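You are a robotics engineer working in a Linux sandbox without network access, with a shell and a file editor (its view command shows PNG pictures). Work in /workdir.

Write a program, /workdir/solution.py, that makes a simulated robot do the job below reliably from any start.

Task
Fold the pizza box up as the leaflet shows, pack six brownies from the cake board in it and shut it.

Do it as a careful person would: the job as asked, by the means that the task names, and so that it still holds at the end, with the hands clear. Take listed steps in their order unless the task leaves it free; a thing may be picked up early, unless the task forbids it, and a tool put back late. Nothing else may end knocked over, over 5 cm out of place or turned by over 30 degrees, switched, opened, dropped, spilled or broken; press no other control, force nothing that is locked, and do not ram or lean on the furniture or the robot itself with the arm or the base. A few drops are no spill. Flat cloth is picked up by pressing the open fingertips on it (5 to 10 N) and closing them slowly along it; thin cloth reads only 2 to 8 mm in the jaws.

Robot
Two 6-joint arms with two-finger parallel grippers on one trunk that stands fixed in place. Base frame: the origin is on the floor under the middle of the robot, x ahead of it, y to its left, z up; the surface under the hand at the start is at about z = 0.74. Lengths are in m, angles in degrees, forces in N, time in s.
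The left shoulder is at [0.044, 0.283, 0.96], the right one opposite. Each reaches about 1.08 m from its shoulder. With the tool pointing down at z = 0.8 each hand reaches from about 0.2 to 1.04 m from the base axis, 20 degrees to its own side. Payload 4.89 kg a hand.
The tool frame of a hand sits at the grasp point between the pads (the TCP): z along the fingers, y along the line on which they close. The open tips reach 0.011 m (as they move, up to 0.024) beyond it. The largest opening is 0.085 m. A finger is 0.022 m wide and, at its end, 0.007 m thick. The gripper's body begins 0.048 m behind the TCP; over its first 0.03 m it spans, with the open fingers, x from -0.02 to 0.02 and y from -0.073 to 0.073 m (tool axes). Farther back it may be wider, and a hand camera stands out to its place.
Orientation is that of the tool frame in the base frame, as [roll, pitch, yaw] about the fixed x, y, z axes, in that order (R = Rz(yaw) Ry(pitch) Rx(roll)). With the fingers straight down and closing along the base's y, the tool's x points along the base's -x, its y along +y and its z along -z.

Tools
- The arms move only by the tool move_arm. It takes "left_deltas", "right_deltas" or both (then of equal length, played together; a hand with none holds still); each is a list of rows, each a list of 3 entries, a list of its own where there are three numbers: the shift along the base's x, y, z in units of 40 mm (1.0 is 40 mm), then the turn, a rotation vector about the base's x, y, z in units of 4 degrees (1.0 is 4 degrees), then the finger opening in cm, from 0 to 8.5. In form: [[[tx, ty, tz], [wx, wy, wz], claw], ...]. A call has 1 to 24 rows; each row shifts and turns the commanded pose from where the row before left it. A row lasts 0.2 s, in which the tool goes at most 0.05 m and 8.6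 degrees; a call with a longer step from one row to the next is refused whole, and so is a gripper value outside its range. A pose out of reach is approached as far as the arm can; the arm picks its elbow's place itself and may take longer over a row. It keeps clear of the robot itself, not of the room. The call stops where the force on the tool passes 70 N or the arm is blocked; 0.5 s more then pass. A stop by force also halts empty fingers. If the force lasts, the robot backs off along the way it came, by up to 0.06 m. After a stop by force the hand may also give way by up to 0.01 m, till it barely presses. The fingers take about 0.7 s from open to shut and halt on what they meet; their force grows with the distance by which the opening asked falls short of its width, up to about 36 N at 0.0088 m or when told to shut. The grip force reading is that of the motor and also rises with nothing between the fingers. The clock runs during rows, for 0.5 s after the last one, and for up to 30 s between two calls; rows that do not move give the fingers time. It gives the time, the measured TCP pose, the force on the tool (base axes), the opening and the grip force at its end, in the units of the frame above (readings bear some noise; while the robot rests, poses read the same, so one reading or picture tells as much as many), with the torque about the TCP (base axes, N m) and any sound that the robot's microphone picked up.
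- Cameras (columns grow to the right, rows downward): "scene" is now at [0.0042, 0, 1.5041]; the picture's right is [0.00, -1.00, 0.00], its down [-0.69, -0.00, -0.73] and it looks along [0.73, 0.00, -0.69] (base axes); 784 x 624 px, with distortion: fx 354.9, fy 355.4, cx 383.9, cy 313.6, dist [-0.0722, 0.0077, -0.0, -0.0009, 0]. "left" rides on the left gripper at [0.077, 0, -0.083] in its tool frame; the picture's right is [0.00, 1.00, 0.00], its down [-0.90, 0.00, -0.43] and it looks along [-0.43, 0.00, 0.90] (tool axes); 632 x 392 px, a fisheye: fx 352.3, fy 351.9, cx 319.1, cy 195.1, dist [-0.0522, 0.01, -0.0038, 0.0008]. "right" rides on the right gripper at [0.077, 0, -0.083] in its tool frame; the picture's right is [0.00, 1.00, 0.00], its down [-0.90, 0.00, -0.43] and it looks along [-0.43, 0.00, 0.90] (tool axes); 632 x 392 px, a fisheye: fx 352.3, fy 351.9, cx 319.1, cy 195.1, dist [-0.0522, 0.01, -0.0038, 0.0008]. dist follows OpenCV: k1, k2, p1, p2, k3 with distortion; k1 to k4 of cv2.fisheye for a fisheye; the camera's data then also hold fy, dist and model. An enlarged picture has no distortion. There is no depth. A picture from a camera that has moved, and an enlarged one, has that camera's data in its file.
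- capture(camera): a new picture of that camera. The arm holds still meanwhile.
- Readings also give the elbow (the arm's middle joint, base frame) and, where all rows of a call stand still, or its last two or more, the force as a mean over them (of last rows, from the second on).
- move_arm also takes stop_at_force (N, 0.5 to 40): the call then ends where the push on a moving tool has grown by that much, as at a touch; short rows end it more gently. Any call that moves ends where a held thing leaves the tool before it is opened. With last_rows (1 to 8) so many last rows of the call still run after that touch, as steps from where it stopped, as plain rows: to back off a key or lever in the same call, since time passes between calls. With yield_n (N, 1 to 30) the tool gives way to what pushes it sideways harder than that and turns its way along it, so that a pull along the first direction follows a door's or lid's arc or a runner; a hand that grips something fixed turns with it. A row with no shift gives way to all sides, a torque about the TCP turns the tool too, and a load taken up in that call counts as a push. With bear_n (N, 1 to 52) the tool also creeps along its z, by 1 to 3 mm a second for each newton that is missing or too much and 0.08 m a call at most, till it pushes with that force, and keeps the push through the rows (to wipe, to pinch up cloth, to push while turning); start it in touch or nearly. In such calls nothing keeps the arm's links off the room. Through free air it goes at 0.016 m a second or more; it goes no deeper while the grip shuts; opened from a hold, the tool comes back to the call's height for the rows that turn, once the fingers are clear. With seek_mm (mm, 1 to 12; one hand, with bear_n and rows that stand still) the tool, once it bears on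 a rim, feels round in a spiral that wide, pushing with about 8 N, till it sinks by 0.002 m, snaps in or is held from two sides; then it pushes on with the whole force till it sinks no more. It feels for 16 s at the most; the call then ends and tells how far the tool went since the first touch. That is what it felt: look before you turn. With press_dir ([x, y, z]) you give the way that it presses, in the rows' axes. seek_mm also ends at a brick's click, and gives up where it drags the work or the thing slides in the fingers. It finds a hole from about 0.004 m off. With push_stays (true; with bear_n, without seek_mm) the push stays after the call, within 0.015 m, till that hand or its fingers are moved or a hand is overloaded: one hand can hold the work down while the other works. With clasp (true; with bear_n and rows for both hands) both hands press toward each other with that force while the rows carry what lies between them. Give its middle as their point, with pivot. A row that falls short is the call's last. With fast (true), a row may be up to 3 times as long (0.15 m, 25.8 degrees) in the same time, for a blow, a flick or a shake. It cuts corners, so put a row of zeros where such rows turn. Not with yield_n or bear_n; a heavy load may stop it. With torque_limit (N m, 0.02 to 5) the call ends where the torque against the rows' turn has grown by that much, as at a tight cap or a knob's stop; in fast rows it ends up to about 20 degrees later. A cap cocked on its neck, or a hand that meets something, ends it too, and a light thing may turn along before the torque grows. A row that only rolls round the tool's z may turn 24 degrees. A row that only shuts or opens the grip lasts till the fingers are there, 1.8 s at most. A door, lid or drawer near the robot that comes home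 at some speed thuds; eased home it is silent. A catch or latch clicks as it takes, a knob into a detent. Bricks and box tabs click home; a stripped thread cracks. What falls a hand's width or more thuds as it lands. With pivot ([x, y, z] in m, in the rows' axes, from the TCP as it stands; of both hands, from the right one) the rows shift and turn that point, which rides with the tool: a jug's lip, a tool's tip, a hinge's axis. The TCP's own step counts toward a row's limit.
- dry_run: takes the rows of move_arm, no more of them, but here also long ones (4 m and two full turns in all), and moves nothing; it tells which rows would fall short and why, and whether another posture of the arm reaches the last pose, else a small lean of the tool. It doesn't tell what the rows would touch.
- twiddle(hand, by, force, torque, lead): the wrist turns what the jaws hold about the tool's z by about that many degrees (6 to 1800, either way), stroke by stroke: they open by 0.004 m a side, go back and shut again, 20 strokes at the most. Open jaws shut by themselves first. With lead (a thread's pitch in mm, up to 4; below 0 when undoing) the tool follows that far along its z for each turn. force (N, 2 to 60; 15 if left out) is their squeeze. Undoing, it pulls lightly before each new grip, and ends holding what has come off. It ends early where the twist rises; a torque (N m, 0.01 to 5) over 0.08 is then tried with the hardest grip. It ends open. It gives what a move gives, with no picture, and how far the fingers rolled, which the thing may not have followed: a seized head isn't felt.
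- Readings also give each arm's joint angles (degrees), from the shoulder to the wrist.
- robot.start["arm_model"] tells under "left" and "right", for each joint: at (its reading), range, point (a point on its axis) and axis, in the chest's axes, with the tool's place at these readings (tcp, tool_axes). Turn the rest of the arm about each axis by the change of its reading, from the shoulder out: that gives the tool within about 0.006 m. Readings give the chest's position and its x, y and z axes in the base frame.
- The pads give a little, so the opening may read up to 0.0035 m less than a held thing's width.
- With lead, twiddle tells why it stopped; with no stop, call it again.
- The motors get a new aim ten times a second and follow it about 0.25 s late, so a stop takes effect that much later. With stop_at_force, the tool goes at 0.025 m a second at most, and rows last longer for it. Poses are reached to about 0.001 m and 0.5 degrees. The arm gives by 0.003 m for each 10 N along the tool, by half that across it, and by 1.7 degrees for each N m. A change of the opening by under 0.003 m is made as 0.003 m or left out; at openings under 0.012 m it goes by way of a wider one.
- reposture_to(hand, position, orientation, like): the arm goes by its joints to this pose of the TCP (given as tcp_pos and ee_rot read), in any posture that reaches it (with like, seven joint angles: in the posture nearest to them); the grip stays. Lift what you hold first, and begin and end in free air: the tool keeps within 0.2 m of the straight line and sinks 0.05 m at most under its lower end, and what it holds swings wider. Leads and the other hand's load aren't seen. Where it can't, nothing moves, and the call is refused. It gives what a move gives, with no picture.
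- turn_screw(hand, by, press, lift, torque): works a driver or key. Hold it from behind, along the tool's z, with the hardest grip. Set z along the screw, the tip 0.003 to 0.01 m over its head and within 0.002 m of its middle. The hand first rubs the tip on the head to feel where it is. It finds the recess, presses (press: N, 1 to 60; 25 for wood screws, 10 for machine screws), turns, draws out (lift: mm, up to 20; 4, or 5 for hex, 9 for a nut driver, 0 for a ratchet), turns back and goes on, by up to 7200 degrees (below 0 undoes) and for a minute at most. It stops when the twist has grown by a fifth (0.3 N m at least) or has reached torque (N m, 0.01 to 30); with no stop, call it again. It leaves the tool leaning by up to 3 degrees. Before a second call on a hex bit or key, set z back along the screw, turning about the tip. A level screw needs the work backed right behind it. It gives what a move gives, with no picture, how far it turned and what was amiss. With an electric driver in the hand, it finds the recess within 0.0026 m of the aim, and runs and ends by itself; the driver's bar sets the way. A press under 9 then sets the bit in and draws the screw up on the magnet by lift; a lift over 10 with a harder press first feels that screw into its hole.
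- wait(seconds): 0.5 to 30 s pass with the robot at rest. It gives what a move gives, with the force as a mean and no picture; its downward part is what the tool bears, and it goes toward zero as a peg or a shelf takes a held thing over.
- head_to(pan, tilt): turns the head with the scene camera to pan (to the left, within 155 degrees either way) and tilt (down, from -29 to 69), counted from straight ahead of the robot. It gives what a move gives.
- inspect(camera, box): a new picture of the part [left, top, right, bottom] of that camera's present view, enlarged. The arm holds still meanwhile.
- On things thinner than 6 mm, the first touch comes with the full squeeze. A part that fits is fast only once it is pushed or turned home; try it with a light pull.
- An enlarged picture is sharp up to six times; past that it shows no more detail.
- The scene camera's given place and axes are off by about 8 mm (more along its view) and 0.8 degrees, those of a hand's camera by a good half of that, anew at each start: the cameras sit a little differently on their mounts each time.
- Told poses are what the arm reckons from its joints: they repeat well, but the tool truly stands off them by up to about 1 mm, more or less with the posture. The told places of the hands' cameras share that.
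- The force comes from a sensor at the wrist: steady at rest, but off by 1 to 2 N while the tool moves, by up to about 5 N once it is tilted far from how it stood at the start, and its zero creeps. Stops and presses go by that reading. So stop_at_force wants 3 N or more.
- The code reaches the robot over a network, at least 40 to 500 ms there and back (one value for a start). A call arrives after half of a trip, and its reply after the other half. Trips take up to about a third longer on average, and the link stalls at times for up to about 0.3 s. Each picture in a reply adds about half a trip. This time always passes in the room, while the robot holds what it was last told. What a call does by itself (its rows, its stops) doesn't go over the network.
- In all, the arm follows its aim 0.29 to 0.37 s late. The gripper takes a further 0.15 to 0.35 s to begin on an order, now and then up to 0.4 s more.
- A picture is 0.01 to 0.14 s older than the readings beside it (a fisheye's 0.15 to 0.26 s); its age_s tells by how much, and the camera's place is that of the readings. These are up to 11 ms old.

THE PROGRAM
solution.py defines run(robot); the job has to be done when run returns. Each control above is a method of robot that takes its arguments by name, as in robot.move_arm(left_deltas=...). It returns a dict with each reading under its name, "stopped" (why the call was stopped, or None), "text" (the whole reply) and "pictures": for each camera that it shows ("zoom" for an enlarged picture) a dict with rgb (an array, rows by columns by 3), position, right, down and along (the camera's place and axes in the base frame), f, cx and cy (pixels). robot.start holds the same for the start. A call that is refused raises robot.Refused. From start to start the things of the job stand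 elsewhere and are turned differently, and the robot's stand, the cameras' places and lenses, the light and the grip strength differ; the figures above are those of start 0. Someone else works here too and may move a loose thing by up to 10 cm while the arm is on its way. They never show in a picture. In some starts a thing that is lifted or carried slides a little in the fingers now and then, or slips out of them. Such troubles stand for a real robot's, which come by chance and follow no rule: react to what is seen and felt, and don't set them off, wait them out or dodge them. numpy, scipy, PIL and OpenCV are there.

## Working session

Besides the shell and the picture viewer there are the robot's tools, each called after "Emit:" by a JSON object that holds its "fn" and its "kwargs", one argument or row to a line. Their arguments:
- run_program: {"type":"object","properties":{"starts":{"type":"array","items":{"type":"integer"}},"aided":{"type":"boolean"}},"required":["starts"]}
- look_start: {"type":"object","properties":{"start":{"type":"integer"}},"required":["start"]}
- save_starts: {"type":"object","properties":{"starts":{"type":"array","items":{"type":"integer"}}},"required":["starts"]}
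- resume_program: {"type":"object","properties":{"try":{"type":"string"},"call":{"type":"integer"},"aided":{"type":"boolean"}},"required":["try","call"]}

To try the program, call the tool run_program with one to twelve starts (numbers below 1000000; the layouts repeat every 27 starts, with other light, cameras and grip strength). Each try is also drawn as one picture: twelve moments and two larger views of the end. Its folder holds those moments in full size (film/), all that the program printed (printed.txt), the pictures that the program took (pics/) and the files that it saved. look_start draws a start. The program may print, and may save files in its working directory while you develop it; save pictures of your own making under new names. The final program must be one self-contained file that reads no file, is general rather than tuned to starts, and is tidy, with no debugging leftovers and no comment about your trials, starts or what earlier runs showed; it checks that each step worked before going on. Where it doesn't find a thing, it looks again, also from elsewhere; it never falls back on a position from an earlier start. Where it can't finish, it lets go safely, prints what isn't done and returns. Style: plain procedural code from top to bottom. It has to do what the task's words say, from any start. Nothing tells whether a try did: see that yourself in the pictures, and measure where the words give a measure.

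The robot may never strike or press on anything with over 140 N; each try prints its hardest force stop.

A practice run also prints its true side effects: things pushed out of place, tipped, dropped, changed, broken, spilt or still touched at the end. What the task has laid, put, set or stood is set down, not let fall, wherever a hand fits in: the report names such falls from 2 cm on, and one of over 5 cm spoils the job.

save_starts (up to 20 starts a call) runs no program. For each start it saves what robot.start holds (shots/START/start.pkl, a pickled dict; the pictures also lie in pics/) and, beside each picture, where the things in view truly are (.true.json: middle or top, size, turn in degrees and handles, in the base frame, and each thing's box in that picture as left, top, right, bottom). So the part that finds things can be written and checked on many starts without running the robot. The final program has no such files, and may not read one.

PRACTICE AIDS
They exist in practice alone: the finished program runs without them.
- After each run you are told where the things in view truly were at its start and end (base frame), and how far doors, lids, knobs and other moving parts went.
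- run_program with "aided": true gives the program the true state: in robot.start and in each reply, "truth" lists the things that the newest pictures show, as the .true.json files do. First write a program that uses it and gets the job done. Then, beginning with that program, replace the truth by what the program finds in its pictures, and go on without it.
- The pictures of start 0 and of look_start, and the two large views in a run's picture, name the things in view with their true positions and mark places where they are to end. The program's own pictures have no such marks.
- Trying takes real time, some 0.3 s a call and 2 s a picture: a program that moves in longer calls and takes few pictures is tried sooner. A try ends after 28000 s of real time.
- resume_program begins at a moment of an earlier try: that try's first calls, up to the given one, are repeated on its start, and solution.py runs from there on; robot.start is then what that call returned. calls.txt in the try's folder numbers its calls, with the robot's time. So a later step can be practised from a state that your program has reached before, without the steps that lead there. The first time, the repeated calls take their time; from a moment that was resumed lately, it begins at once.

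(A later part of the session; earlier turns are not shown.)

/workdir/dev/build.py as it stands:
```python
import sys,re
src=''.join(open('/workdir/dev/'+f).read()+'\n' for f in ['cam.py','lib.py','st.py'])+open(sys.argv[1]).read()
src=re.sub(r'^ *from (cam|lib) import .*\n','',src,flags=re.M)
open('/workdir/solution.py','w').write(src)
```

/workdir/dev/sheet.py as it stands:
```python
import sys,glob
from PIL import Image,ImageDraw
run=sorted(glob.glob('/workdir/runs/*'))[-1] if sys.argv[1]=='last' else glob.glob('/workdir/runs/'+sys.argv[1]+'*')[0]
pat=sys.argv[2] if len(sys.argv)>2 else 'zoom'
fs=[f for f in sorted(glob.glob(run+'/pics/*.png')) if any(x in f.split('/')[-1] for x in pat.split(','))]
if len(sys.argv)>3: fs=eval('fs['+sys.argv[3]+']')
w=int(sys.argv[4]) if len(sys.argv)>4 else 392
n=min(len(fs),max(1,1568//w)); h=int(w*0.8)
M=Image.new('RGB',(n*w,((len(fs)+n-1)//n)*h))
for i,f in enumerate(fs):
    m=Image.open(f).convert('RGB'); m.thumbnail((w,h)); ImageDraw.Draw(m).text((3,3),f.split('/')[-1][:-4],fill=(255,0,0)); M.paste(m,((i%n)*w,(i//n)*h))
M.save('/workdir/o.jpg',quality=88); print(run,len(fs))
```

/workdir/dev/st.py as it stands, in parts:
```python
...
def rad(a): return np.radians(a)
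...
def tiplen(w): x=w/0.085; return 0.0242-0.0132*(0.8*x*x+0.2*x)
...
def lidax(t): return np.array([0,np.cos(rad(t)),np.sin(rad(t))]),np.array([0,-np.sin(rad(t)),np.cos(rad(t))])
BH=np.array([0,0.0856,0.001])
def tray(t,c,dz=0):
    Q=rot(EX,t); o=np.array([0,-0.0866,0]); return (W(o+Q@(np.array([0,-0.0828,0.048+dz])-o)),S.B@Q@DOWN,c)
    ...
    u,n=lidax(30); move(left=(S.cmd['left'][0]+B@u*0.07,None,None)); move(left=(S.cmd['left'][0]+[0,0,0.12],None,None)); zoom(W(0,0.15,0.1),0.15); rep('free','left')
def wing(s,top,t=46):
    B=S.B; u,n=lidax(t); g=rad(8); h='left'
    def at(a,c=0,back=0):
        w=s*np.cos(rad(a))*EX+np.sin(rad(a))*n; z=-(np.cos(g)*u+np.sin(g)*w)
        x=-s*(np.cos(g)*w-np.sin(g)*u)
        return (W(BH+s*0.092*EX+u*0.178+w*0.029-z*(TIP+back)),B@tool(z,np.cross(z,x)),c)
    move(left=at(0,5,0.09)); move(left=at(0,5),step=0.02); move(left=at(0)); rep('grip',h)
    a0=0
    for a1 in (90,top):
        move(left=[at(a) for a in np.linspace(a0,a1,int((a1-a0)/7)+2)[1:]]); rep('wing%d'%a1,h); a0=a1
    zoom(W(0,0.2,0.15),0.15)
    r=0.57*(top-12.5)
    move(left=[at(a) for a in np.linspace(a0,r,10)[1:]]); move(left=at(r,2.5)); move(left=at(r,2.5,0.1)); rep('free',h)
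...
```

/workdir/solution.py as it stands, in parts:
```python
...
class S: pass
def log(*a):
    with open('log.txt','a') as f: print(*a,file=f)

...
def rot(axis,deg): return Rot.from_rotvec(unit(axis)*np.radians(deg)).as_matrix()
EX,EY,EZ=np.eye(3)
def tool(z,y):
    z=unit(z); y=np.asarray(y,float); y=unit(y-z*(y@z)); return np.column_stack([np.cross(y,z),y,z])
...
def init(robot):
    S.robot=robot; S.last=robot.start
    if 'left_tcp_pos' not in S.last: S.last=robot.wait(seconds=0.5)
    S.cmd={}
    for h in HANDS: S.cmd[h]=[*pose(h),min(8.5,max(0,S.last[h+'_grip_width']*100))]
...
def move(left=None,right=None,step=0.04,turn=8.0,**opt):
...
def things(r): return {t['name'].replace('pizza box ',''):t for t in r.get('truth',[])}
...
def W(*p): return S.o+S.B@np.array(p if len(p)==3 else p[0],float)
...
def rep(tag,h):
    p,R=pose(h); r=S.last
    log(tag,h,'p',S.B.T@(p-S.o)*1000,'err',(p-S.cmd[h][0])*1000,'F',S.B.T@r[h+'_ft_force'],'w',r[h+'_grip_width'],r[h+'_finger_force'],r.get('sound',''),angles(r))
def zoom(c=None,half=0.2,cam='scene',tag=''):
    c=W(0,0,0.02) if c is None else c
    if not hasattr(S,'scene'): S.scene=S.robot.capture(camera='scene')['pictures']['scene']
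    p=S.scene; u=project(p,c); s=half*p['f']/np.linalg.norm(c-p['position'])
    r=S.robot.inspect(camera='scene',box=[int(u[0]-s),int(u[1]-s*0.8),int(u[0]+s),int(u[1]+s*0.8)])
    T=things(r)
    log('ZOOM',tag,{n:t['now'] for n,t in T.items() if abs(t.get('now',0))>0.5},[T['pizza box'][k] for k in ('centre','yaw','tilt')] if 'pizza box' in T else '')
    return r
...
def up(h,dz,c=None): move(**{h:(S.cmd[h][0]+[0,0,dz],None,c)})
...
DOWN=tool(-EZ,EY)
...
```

```bash
cd /workdir; X="lfe|rfe|ls|rs|fw|iw|wt" ./l zoom 2: | tail -32
```

```text
/workdir/runs/033_start6 7
box [742.7 188.8 740. ] -11.180329468899778
grip right p [ -0.3 -83.4  48. ]  F [ 0.3 -0.9 -0.3] w 0.008 19.7  {rbe: 84.3, lbe: 82.4, box: ([0.0, -1.0, 1.0], -11.0, 0)}
moved right p [ -0.1 -83.1  48.2]  F [-0.5 -0.3  0.7] w 0.008 19.9  {rbe: 84.3, lbe: 82.4, box: ([0.0, 0.0, 1.0], 8.0, 0)}
ear left p [-78.7  44.   46.7]  F [ 1.   0.2 -0.2] w 0.0 16.0  {lbe: 172.0, box: ([-1.0, 0.0, 1.0], 8.0, 0)}
ear left p [-60.6 105.7 114.4]  F [ 0.2 -0.4 -0.3] w 0.0 15.8  {lbe: 91.8, box: ([0.0, 0.0, 1.0], 8.0, 0)}
ear left p [78.5 44.2 46.5]  F [-0.4 -0.   0.1] w 0.0 15.4  {rbe: 172.0, box: ([0.0, 0.0, 1.0], 8.0, 0)}
ear left p [ 59.6 105.1 114.9]  F [ 0.2 -0.2 -0.1] w 0.0 16.3  {rbe: 92.4, box: ([0.0, 0.0, 1.0], 8.0, 0)}
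tilt right p [ -0.4 -95.   47.4]  F [ 0.2  0.1 -0.7] w 0.008 19.8  {rbe: 92.4, box: ([-1.0, -4.0, 21.0], 8.0, 13)}
under left p [ -0.3 335.2  75.5]  F [ 1.1  1.4 -0.4] w 0.0 15.8  {l: -0.3, box: ([-1.0, -4.0, 21.0], 8.0, 13)}
up left p [ -0.3  69.1 241.1]  F [ 1.3  1.3 -0.3] w 0.0 15.9  {lf: 2.3, l: 18.5, box: ([0.0, 0.0, 2.0], 8.0, 1)}
back left p [ -0.5 300.7 125.6]  F [1.3 2.4 0.7] w 0.0 16.1  {lf: 1.5, l: 6.3, box: ([0.0, 0.0, 1.0], 8.0, 0)}
free left p [ -0.5 360.9 281. ]  F [ 0.9  1.  -0.6] w 0.0 16.0  {lf: 1.4, rbe: 92.3, box: ([0.0, 0.0, 1.0], 8.0, 0)}
grip left p [-125.1  225.4  147.1]  F [1.  1.8 0.8] w 0.0 16.4  {llw: 0.4, lf: 1.4, box: ([0.0, 0.0, 1.0], 8.0, 0)}
wing90 left p [-92.1 202.8 169.4]  F [ 0.4  0.9 -0.1] w 0.0 16.1  {llw: 0.4, lf: 1.4, box: ([0.0, 0.0, 1.0], 8.0, 0)}
wing105 left p [-84.2 203.1 168.3]  F [ 0.5  0.7 -0.1] w 0.0 16.6  {llw: 0.4, lf: 1.4, box: ([0.0, 0.0, 1.0], 8.0, 0)}
free left p [-121.2  268.   243.8]  F [ 1.1  0.7 -0.4] w 0.0248 0.1  {lf: 1.4, rbe: 92.3, box: ([0.0, 0.0, 1.0], 8.0, 0)}
grip left p [123.8 226.3 147.1]  F [1.3 1.  0.2] w 0.0 16.3  {rlw: 0.3, lf: 1.4, box: ([0.0, 0.0, 1.0], 8.0, 0)}
wing90 left p [ 91.8 203.  168.9]  F [1.4 0.8 0. ] w 0.0 16.2  {rlw: 0.3, lf: 1.4, box: ([0.0, 0.0, 1.0], 8.0, 0)}
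wing105 left p [ 83.2 203.5 168.4]  F [1.5 1.  0. ] w 0.0 16.4  {rlw: 0.3, lf: 1.4, box: ([0.0, 0.0, 1.0], 8.0, 0)}
free left p [119.9 268.8 243.4]  F [ 1.2  0.4 -0.5] w 0.0248 0.0  {lf: 1.4, rbe: 92.3, box: ([0.0, 0.0, 1.0], 8.0, 0)}
grip left p [ -0.6 267.  188.6]  F [ 1.5  1.  -0.2] w 0.0 12.1  {lf: 1.4, l: 5.2, box: ([0.0, 0.0, 1.0], 8.0, 0)}
flap left p [ -0.3 254.8 107. ]  F [-2.9 -1.2  0.8] w 0.0 11.9  {lf: 1.4, l: 4.8, box: ([0.0, 0.0, 1.0], 8.0, 0)}
free left p [ -1.  215.7 263.7]  F [-0.6 -0.3 -0.3] w 0.03 0.0  {rbe: 92.2, lbe: 91.6, box: ([0.0, 0.0, 1.0], 8.0, 0)}
```

View /workdir/o.jpg

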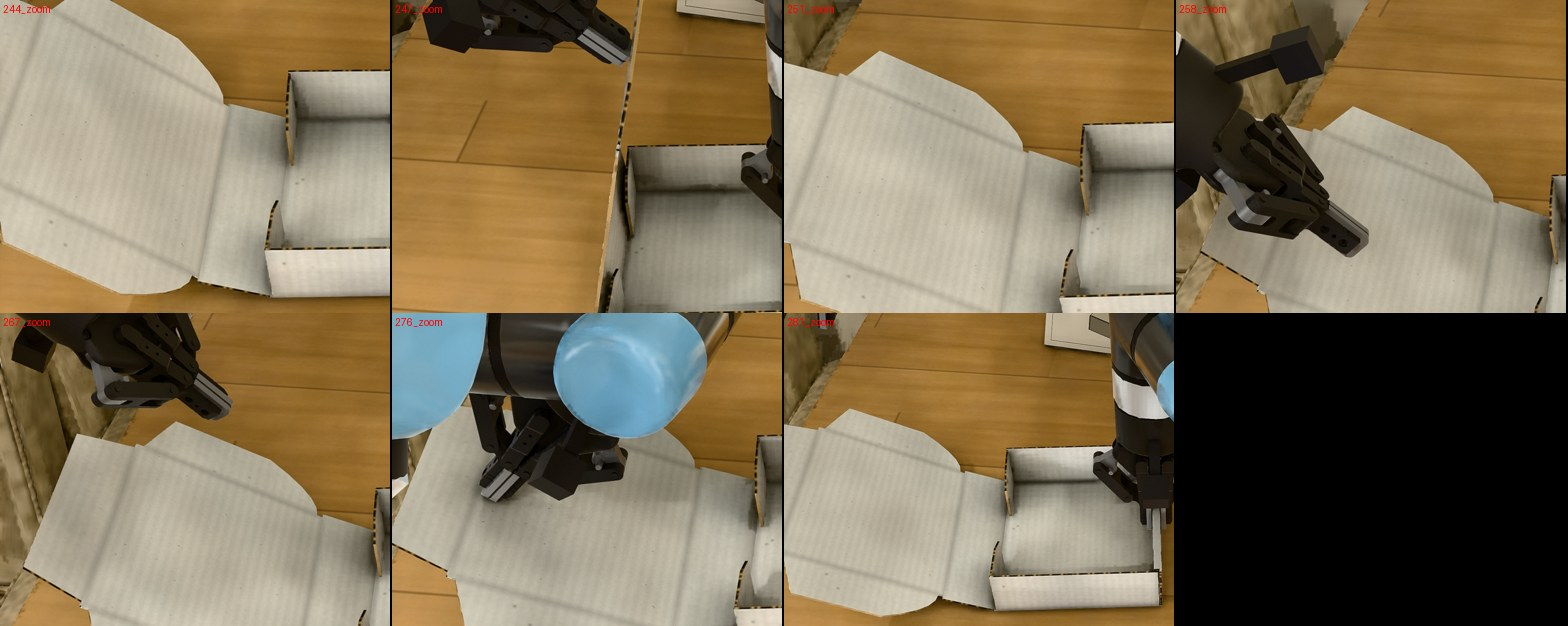

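```bash
cd /workdir
python - <<'E'
s=open('dev/st.py').read()
i=s.index('def wing(')
s=s[:i]+'''def lid_state(tilt=0):
    Q=rot(EX,tilt); o=np.array([0,-0.0866,0])
    r=zoom(W(o+Q@(np.array([0,0.2,0.04])-o)),0.075); T=things(r)
    return T['back wall']['now'],T['lid']['now']
def lidframe(tilt,t,l):
    "lid hinge point, direction and inner normal (box frame)"
    Q=rot(EX,tilt); o=np.array([0,-0.0866,0])
    return (o+Q@(BH+0.0526*lidax(t)[0]-o),*lidax(tilt+t+l))
def wing(s,top,tilt):
    B=S.B; H,u,n=lidframe(tilt,*lid_state(tilt)); g=rad(8); h='left'
    def at(a,c=0,back=0):
        w=s*np.cos(rad(a))*EX+np.sin(rad(a))*n; z=-(np.cos(g)*u+np.sin(g)*w)
        x=-s*(np.cos(g)*w-np.sin(g)*u)
        return (W(H+s*0.092*EX+u*0.125+w*0.031-z*(TIP+back)),B@tool(z,np.cross(z,x)),c)
    move(left=at(0,6,0.09)); move(left=at(0,6),step=0.02); move(left=at(0)); rep('grip',h)
    move(left=[at(a) for a in np.linspace(0,top,int(top/7)+2)[1:]]); rep('wing',h)
    r=0.57*(top-12.5)
    move(left=[at(a) for a in np.linspace(top,r,8)[1:]]); move(left=at(r,2.5)); move(left=at(r,2.5,0.1)); rep('free',h)
def flap(top,tilt):
    B=S.B; h='left'; t0,l=lid_state(tilt)
    def at(tilt,t,a,c=0,back=0):
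        H,u,n=lidframe(tilt,t,l); f,_=lidax(tilt+t+l+a)
        return (W(H+u*0.1623+f*(0.022+TIP+back)),B@rot(EX,tilt+t+l+a-90)@DOWN,c)
    move(left=at(tilt,t0,0,6,0.08)); move(left=at(tilt,t0,0,6),step=0.02); move(left=at(tilt,t0,0)); rep('grip',h)
    k=np.linspace(0,1,20)[1:]
    move(left=[at(tilt*(1-x),t0+(12-t0)*x,top*x) for x in k],right=[tray(tilt*(1-x),0) for x in k]); rep('flap',h)
    r=0.57*(top-12.5); k=np.linspace(0,1,10)[1:]
    move(left=[at(0,12,top+(r-top)*x) for x in k]); move(left=at(0,12,r,3)); move(left=at(0,12,r,3,0.07)); rep('free',h)
def brownies():
    r=zoom(np.array([0.74,-0.15,0.75]),0.14)
    L=[t for t in r['truth'] if t['name']=='brownie']; log([(t['centre'],t['size']) for t in L])
    L.sort(key=lambda t:-t['centre'][1])
    for t,(X,Y),w in zip(L,[(x,y) for y in (0.036,-0.03) for x in (0.052,0,-0.052)],(4.4,4.3,4.2,4.1,4.0,3.9)):
        R=rot(EZ,(t['yaw']+45)%90-45)@DOWN; p=np.array([*t['centre'][:2],0.753+tiplen(0.043)])
        move(right=[(S.cmd['right'][0]*[1,1,0]+[0,0,0.88],None,6.5),(p+[0,0,0.08],R,6.5)]); move(right=(p,R,6.5),step=0.02); move(right=[(p,R,w)]*2); rep('grip %.1f'%w,'right')
        move(right=(p+[0,0,0.1],R,w),step=0.02); rep('up','right')
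        q=W(X,Y,0.0055+tiplen(0.043))
        move(right=(q+[0,0,0.1],S.B@DOWN,w),step=0.03); move(right=(q,None,w),step=0.015); move(right=[(q,None,5.2)]*2); move(right=(q+[0,0,0.1],None,5.2))
'''
open('dev/st.py','w').write(s)
E
cat > dev/e7.py <<'E'
def run(robot):
    init(robot); zoom(np.array([0.74,0.19,0.76])); S.o=np.array([0.72,0.19,0.74]); S.B=rot(EZ,8); S.cmd['right']=list(tray(0,0))
    lid_state(); move(right=[tray(t,0) for t in np.arange(3,28,3)])
    wing(-1,110,27); wing(1,110,27); flap(125,27); up('left',0.05); lid_state(); move(right=[tray(0,3)]*2); move(right=tray(0,3,0.08)); brownies(); zoom(W(0,0.1,0.05),0.2); lid_state()
E
python dev/build.py dev/e7.py && python -c "import ast;ast.parse(open('/workdir/solution.py').read())" && echo ok; grep -n inspect runs/033_start6/calls.txt | tail -8 | tr '\n' ' '
```

```text
ok
183:183 362.3 s inspect 200:200 401.8 s inspect 202:202 405.8 s inspect 206:206 411.6 s inspect 212:212 423.4 s inspect 221:221 441.5 s inspect 229:229 459.1 s inspect 234:234 466.9 s inspect 
```

Emit:
{"fn": "resume_program", "kwargs": {
  "try": "033_start6",
  "call": 206,
  "aided": true
}}

```text
start 6: the program crashed; ended at 413 s after 3 calls; force stops 0; side effects: bake box front is still touched; bake box inner is still touched; picture: runs/034_start6/film.png
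truly, at the start (base frame, m): pizza box middle [0.77, 0.167, 0.741], turned -30.0 degrees; brownie middle [0.804, -0.132, 0.76], turned -87.0 degrees; pizza box inside top [0.77, 0.168, 0.742], turned -30.0 degrees; brownie middle [0.644, -0.132, 0.76], turned -86.0 degrees; brownie middle [0.724, -0.21, 0.76], turned -91.0 degrees; brownie middle [0.804, -0.21, 0.76], turned -90.0 degrees; brownie middle [0.724, -0.132, 0.76], turned -90.0 degrees; brownie middle [0.644, -0.21, 0.76], turned -92.0 degrees; folded teal t-shirt middle [0.735, -0.399, 0.771], turned -89.0 degrees; folded teal t-shirt middle [0.745, -0.395, 0.75], turned -91.0 degrees; pizza box left side middle [0.663, 0.228, 0.741], turned to 0.0 degrees (shut 90.0, open 0.0); pizza box left back ear middle [0.719, 0.324, 0.741], turned to 0.0 degrees (shut 90.0, open 0.0); pizza box left front ear middle [0.608, 0.13, 0.741], turned to -0.0 degrees (shut 90.0, open 0.0); pizza box back wall middle [0.825, 0.264, 0.741], turned to -0.0 degrees (shut 90.0, open 0.0); cake board middle [0.724, -0.171, 0.745], turned -90.0 degrees; pizza box front wall middle [0.714, 0.07, 0.741], turned to -0.0 degrees (shut 90.0, open 0.0)
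truly, at the end (base frame, m): pizza box middle [0.72, 0.19, 0.741], turned 8.0 degrees; brownie middle [0.804, -0.132, 0.76], turned -87.0 degrees; pizza box inside top [0.72, 0.191, 0.743], turned 8.0 degrees; brownie middle [0.644, -0.132, 0.76], turned -86.0 degrees; brownie middle [0.724, -0.21, 0.76], turned -91.0 degrees; brownie middle [0.804, -0.21, 0.76], turned -90.0 degrees; brownie middle [0.724, -0.132, 0.76], turned -90.0 degrees; pizza box wall top middle [0.731, 0.108, 0.794], turned to 90.0 degrees (shut 90.0, open 0.0); pizza box inner wall middle [0.731, 0.11, 0.768], turned to 90.5 degrees (shut 90.0, open 0.0); pizza box front wall middle [0.732, 0.105, 0.768], turned to 89.5 degrees (shut 90.0, open 0.0); pizza box right front ear middle [0.798, 0.117, 0.768], turned to 89.6 degrees (shut 90.0, open 0.0); pizza box left front ear middle [0.665, 0.098, 0.768], turned to 89.6 degrees (shut 90.0, open 0.0); pizza box right side middle [0.816, 0.203, 0.768], turned to 89.3 degrees (shut 90.0, open 0.0); pizza box left side middle [0.624, 0.176, 0.768], turned to 89.3 degrees (shut 90.0, open 0.0); pizza box lid flap middle [0.681, 0.472, 0.869], turned to 1.4 degrees (shut 90.0, open 0.0); pizza box right back ear middle [0.776, 0.28, 0.768], turned to 92.3 degrees (shut 90.0, open 0.0)
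truly, parts that move: pizza box left side turns from 90 (shut) to 0 (open) degrees: 0 at the start, 0 to 89.3 on the way, 89.3 at the end; pizza box left back ear turns from 90 (shut) to 0 (open) degrees: 0 at the start, 0 to 172 on the way, 91.8 at the end; pizza box left front ear turns from 90 (shut) to 0 (open) degrees: -0 at the start, -0 to 90 on the way, 89.6 at the end; pizza box back wall turns from 90 (shut) to 0 (open) degrees: -0 at the start, -0 to -0 on the way, 0 at the end; pizza box front wall turns from 90 (shut) to 0 (open) degrees: -0 at the start, -0 to 90.4 on the way, 89.5 at the end; pizza box wall top turns from 90 (shut) to 0 (open) degrees: 91.3 at the start, 90 to 91.3 on the way, 90 at the end; pizza box inner wall turns from 90 (shut) to 0 (open) degrees: 87.9 at the start, 87.9 to 90.5 on the way, 90.5 at the end; pizza box right front ear turns from 90 (shut) to 0 (open) degrees: 89.6 at the start, 89.6 to 90 on the way, 89.6 at the end
Traceback (most recent call last):
  File "solution.py", line 318, in run
    lid_state(); move(right=[tray(t,0) for t in np.arange(3,28,3)])
    ~~~~~~~~~^^
  File "solution.py", line 280, in lid_state
    return T['back wall']['now'],T['lid']['now']
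           ~^^^^^^^^^^^^^
KeyError: 'back wall'
```

```bash
cd /workdir; python3 dev/sheet.py last zoom 1: >/dev/null; cat runs/034*/log.txt | tr -d "'" | sed -E "s/(lfe|rfe|ls|rs|fw|iw|wt|lbe|rbe): [-0-9.]*,? ?//g; s,err \[[^]]*\],,; s/(right|left) (front|back) ear: [0-9.]*,? ?//g; s/(left side|right side|front wall|inner wall|wall top): [0-9.]*,? ?//g" | cut -c1-260
```

```text
ZOOM  {lid flap: 1.4, } [[0.72, 0.19, 0.741], 8.0, 0]
ZOOM  {lid flap: 1.4, } [[0.72, 0.19, 0.741], 8.0, 0]
```

View /workdir/o.jpg

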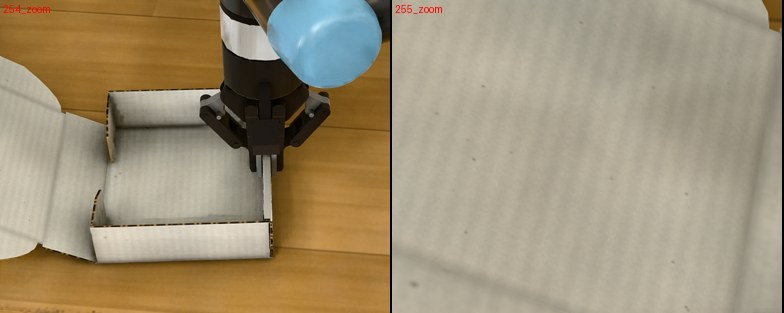

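```bash
cd /workdir; ls; ls dev; cat dev/lib.py
```

```text
all0.png
all1.png
all2.png
dev
l
leaf.png
o.jpg
o.png
pics
runs
s
shots
solution.py
start0
build.py
cam.py
e1.py
e2.py
e3.py
e4.py
e5.py
e6.py
e7.py
ik.py
lib.py
reach.py
sheet.py
st.py
import numpy as np, json, time
from scipy.spatial.transform import Rotation as Rot
np.set_printoptions(precision=1,suppress=True,linewidth=150)
HANDS=('left','right')
class S: pass
def log(*a):
    with open('log.txt','a') as f: print(*a,file=f)

def unit(v):
    v=np.asarray(v,float); return v/np.linalg.norm(v)
def rot(axis,deg): return Rot.from_rotvec(unit(axis)*np.radians(deg)).as_matrix()
EX,EY,EZ=np.eye(3)
def tool(z,y):
    z=unit(z); y=np.asarray(y,float); y=unit(y-z*(y@z)); return np.column_stack([np.cross(y,z),y,z])
def pose(h,r=None):
    r=r or S.last
    return np.array(r[h+'_tcp_pos']),Rot.from_euler('xyz',r[h+'_ee_rot'],degrees=True).as_matrix()
def init(robot):
    S.robot=robot; S.last=robot.start
    if 'left_tcp_pos' not in S.last: S.last=robot.wait(seconds=0.5)
    S.cmd={}
    for h in HANDS: S.cmd[h]=[*pose(h),min(8.5,max(0,S.last[h+'_grip_width']*100))]
def sync(h): S.cmd[h][:2]=pose(h)
def move(left=None,right=None,step=0.04,turn=8.0,**opt):
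    W={h:w for h,w in (('left',left),('right',right)) if w is not None}
    W={h:(w if isinstance(w,list) else [w]) for h,w in W.items()}
    n=max(len(w) for w in W.values()); rows={h:[] for h in W}
    for i in range(n):
        seg={}; k=1
        for h,w in W.items():
            p,R,c=w[min(i,len(w)-1)]; p0,R0,c0=S.cmd[h]
            p=p0 if p is None else np.array(p,float); R=R0 if R is None else R; c=c0 if c is None else c
            v=np.degrees(Rot.from_matrix(R@R0.T).as_rotvec())
            seg[h]=(p-p0,v,c0,c); S.cmd[h]=[p,R,c]
            k=max(k,int(np.ceil(max(np.linalg.norm(p-p0)/step,np.linalg.norm(v)/turn)-1e-6)))
        for h,(d,v,c0,c) in seg.items():
            rows[h]+=[[(d/k/0.04).tolist(),(v/k/4).tolist(),float(c)] for j in range(k)]
    N=len(next(iter(rows.values())))
    for a in range(0,N,24):
        r=S.robot.move_arm(**{h+'_deltas':x[a:a+24] for h,x in rows.items()},**opt); S.last=r
        if r['stopped']:
            log('  stopped:',r['stopped'][:70])
            for h in W: sync(h)
            break
    for h in W:
        e=np.linalg.norm(pose(h)[0]-S.cmd[h][0])
        if 'bear_n' in opt: sync(h)
        elif e>0.004 and np.linalg.norm(r[h+'_ft_force'])<4: log('  SHORT',h,round(e,4)); sync(h)
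    return r
def things(r): return {t['name'].replace('pizza box ',''):t for t in r.get('truth',[])}
def boxframe(r):
    T=things(r); b=T['pizza box']; c=np.array(b['centre']); a=np.radians(b['yaw'])
    A=[];B=[]
    for n,q in {'left side':(-0.0964,0),'back wall':(0,0.0856),'front wall':(0,-0.0856),'pizza box':(0,0),'lid':(0,0.138)}.items():
        if n in T and (n!='lid' or abs(T[n]['now'])<1): A.append(q); B.append(T[n].get('pivot',T[n]['centre'])[:2])
    A=np.array(A)@[1,1j];B=np.array(B)@[1,1j]
    e=np.sum((B-B.mean())*np.conj(A-A.mean()))+0.02*np.exp(1j*a); e/=abs(e); o=B.mean()-e*A.mean()
    S.o=np.array([o.real,o.imag,0.74]); S.B=rot(EZ,np.degrees(np.angle(e))); log('box',S.o*1000,np.degrees(np.angle(e)))
def W(*p): return S.o+S.B@np.array(p if len(p)==3 else p[0],float)
def angles(r):
    T=things(r); o={''.join(w[0] for w in n.split()):t['now'] for n,t in T.items() if abs(t.get('now',0))>0.25}
    if 'pizza box' in T and hasattr(S,'o'): b=T['pizza box']; o['box']=(np.round(S.B.T@(b['centre']-S.o)*1000).tolist(),b['yaw'],b['tilt'])
    return o
def rep(tag,h):
    p,R=pose(h); r=S.last
    log(tag,h,'p',S.B.T@(p-S.o)*1000,'err',(p-S.cmd[h][0])*1000,'F',S.B.T@r[h+'_ft_force'],'w',r[h+'_grip_width'],r[h+'_finger_force'],r.get('sound',''),angles(r))
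def zoom(c=None,half=0.2,cam='scene',tag=''):
    from cam import project
    c=W(0,0,0.02) if c is None else c
    if not hasattr(S,'scene'): S.scene=S.robot.capture(camera='scene')['pictures']['scene']
    p=S.scene; u=project(p,c); s=half*p['f']/np.linalg.norm(c-p['position'])
    r=S.robot.inspect(camera='scene',box=[int(u[0]-s),int(u[1]-s*0.8),int(u[0]+s),int(u[1]+s*0.8)])
    T=things(r)
    log('ZOOM',tag,{n:t['now'] for n,t in T.items() if abs(t.get('now',0))>0.5},[T['pizza box'][k] for k in ('centre','yaw','tilt')] if 'pizza box' in T else '')
    return r
def servo(h,p,R=None,c=None,tol=0.0003,n=4,mask=(1,1,1)):
    move(**{h:(p,R,c)})
    for i in range(n):
        e=(np.asarray(p)-pose(h)[0])*mask
        if np.abs(e).max()<tol: break
        move(**{h:(S.cmd[h][0]+e,None,None)})
    S.cmd[h][0]=np.array(p,float)
def truth_frame():
    boxframe(S.last if 'pizza box' in things(S.last) else zoom())
def touch(h,depth=0.02,d=(0,0,-1),f=4,step=0.002):
    return move(**{h:(S.cmd[h][0]+unit(d)*depth,None,None)},step=step,stop_at_force=f)
def hold(h,f=30):
    touch(h); move(**{h:[(None,None,None)]*6},bear_n=f,push_stays=True,press_dir=[0,0,-1])
def up(h,dz,c=None): move(**{h:(S.cmd[h][0]+[0,0,dz],None,c)})
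def lean(direction,deg):
    "rotation (box frame) that leans the top of a downward tool toward a direction"
    return rot(np.cross(EZ,[*direction,0]),deg)
DOWN=tool(-EZ,EY)
```

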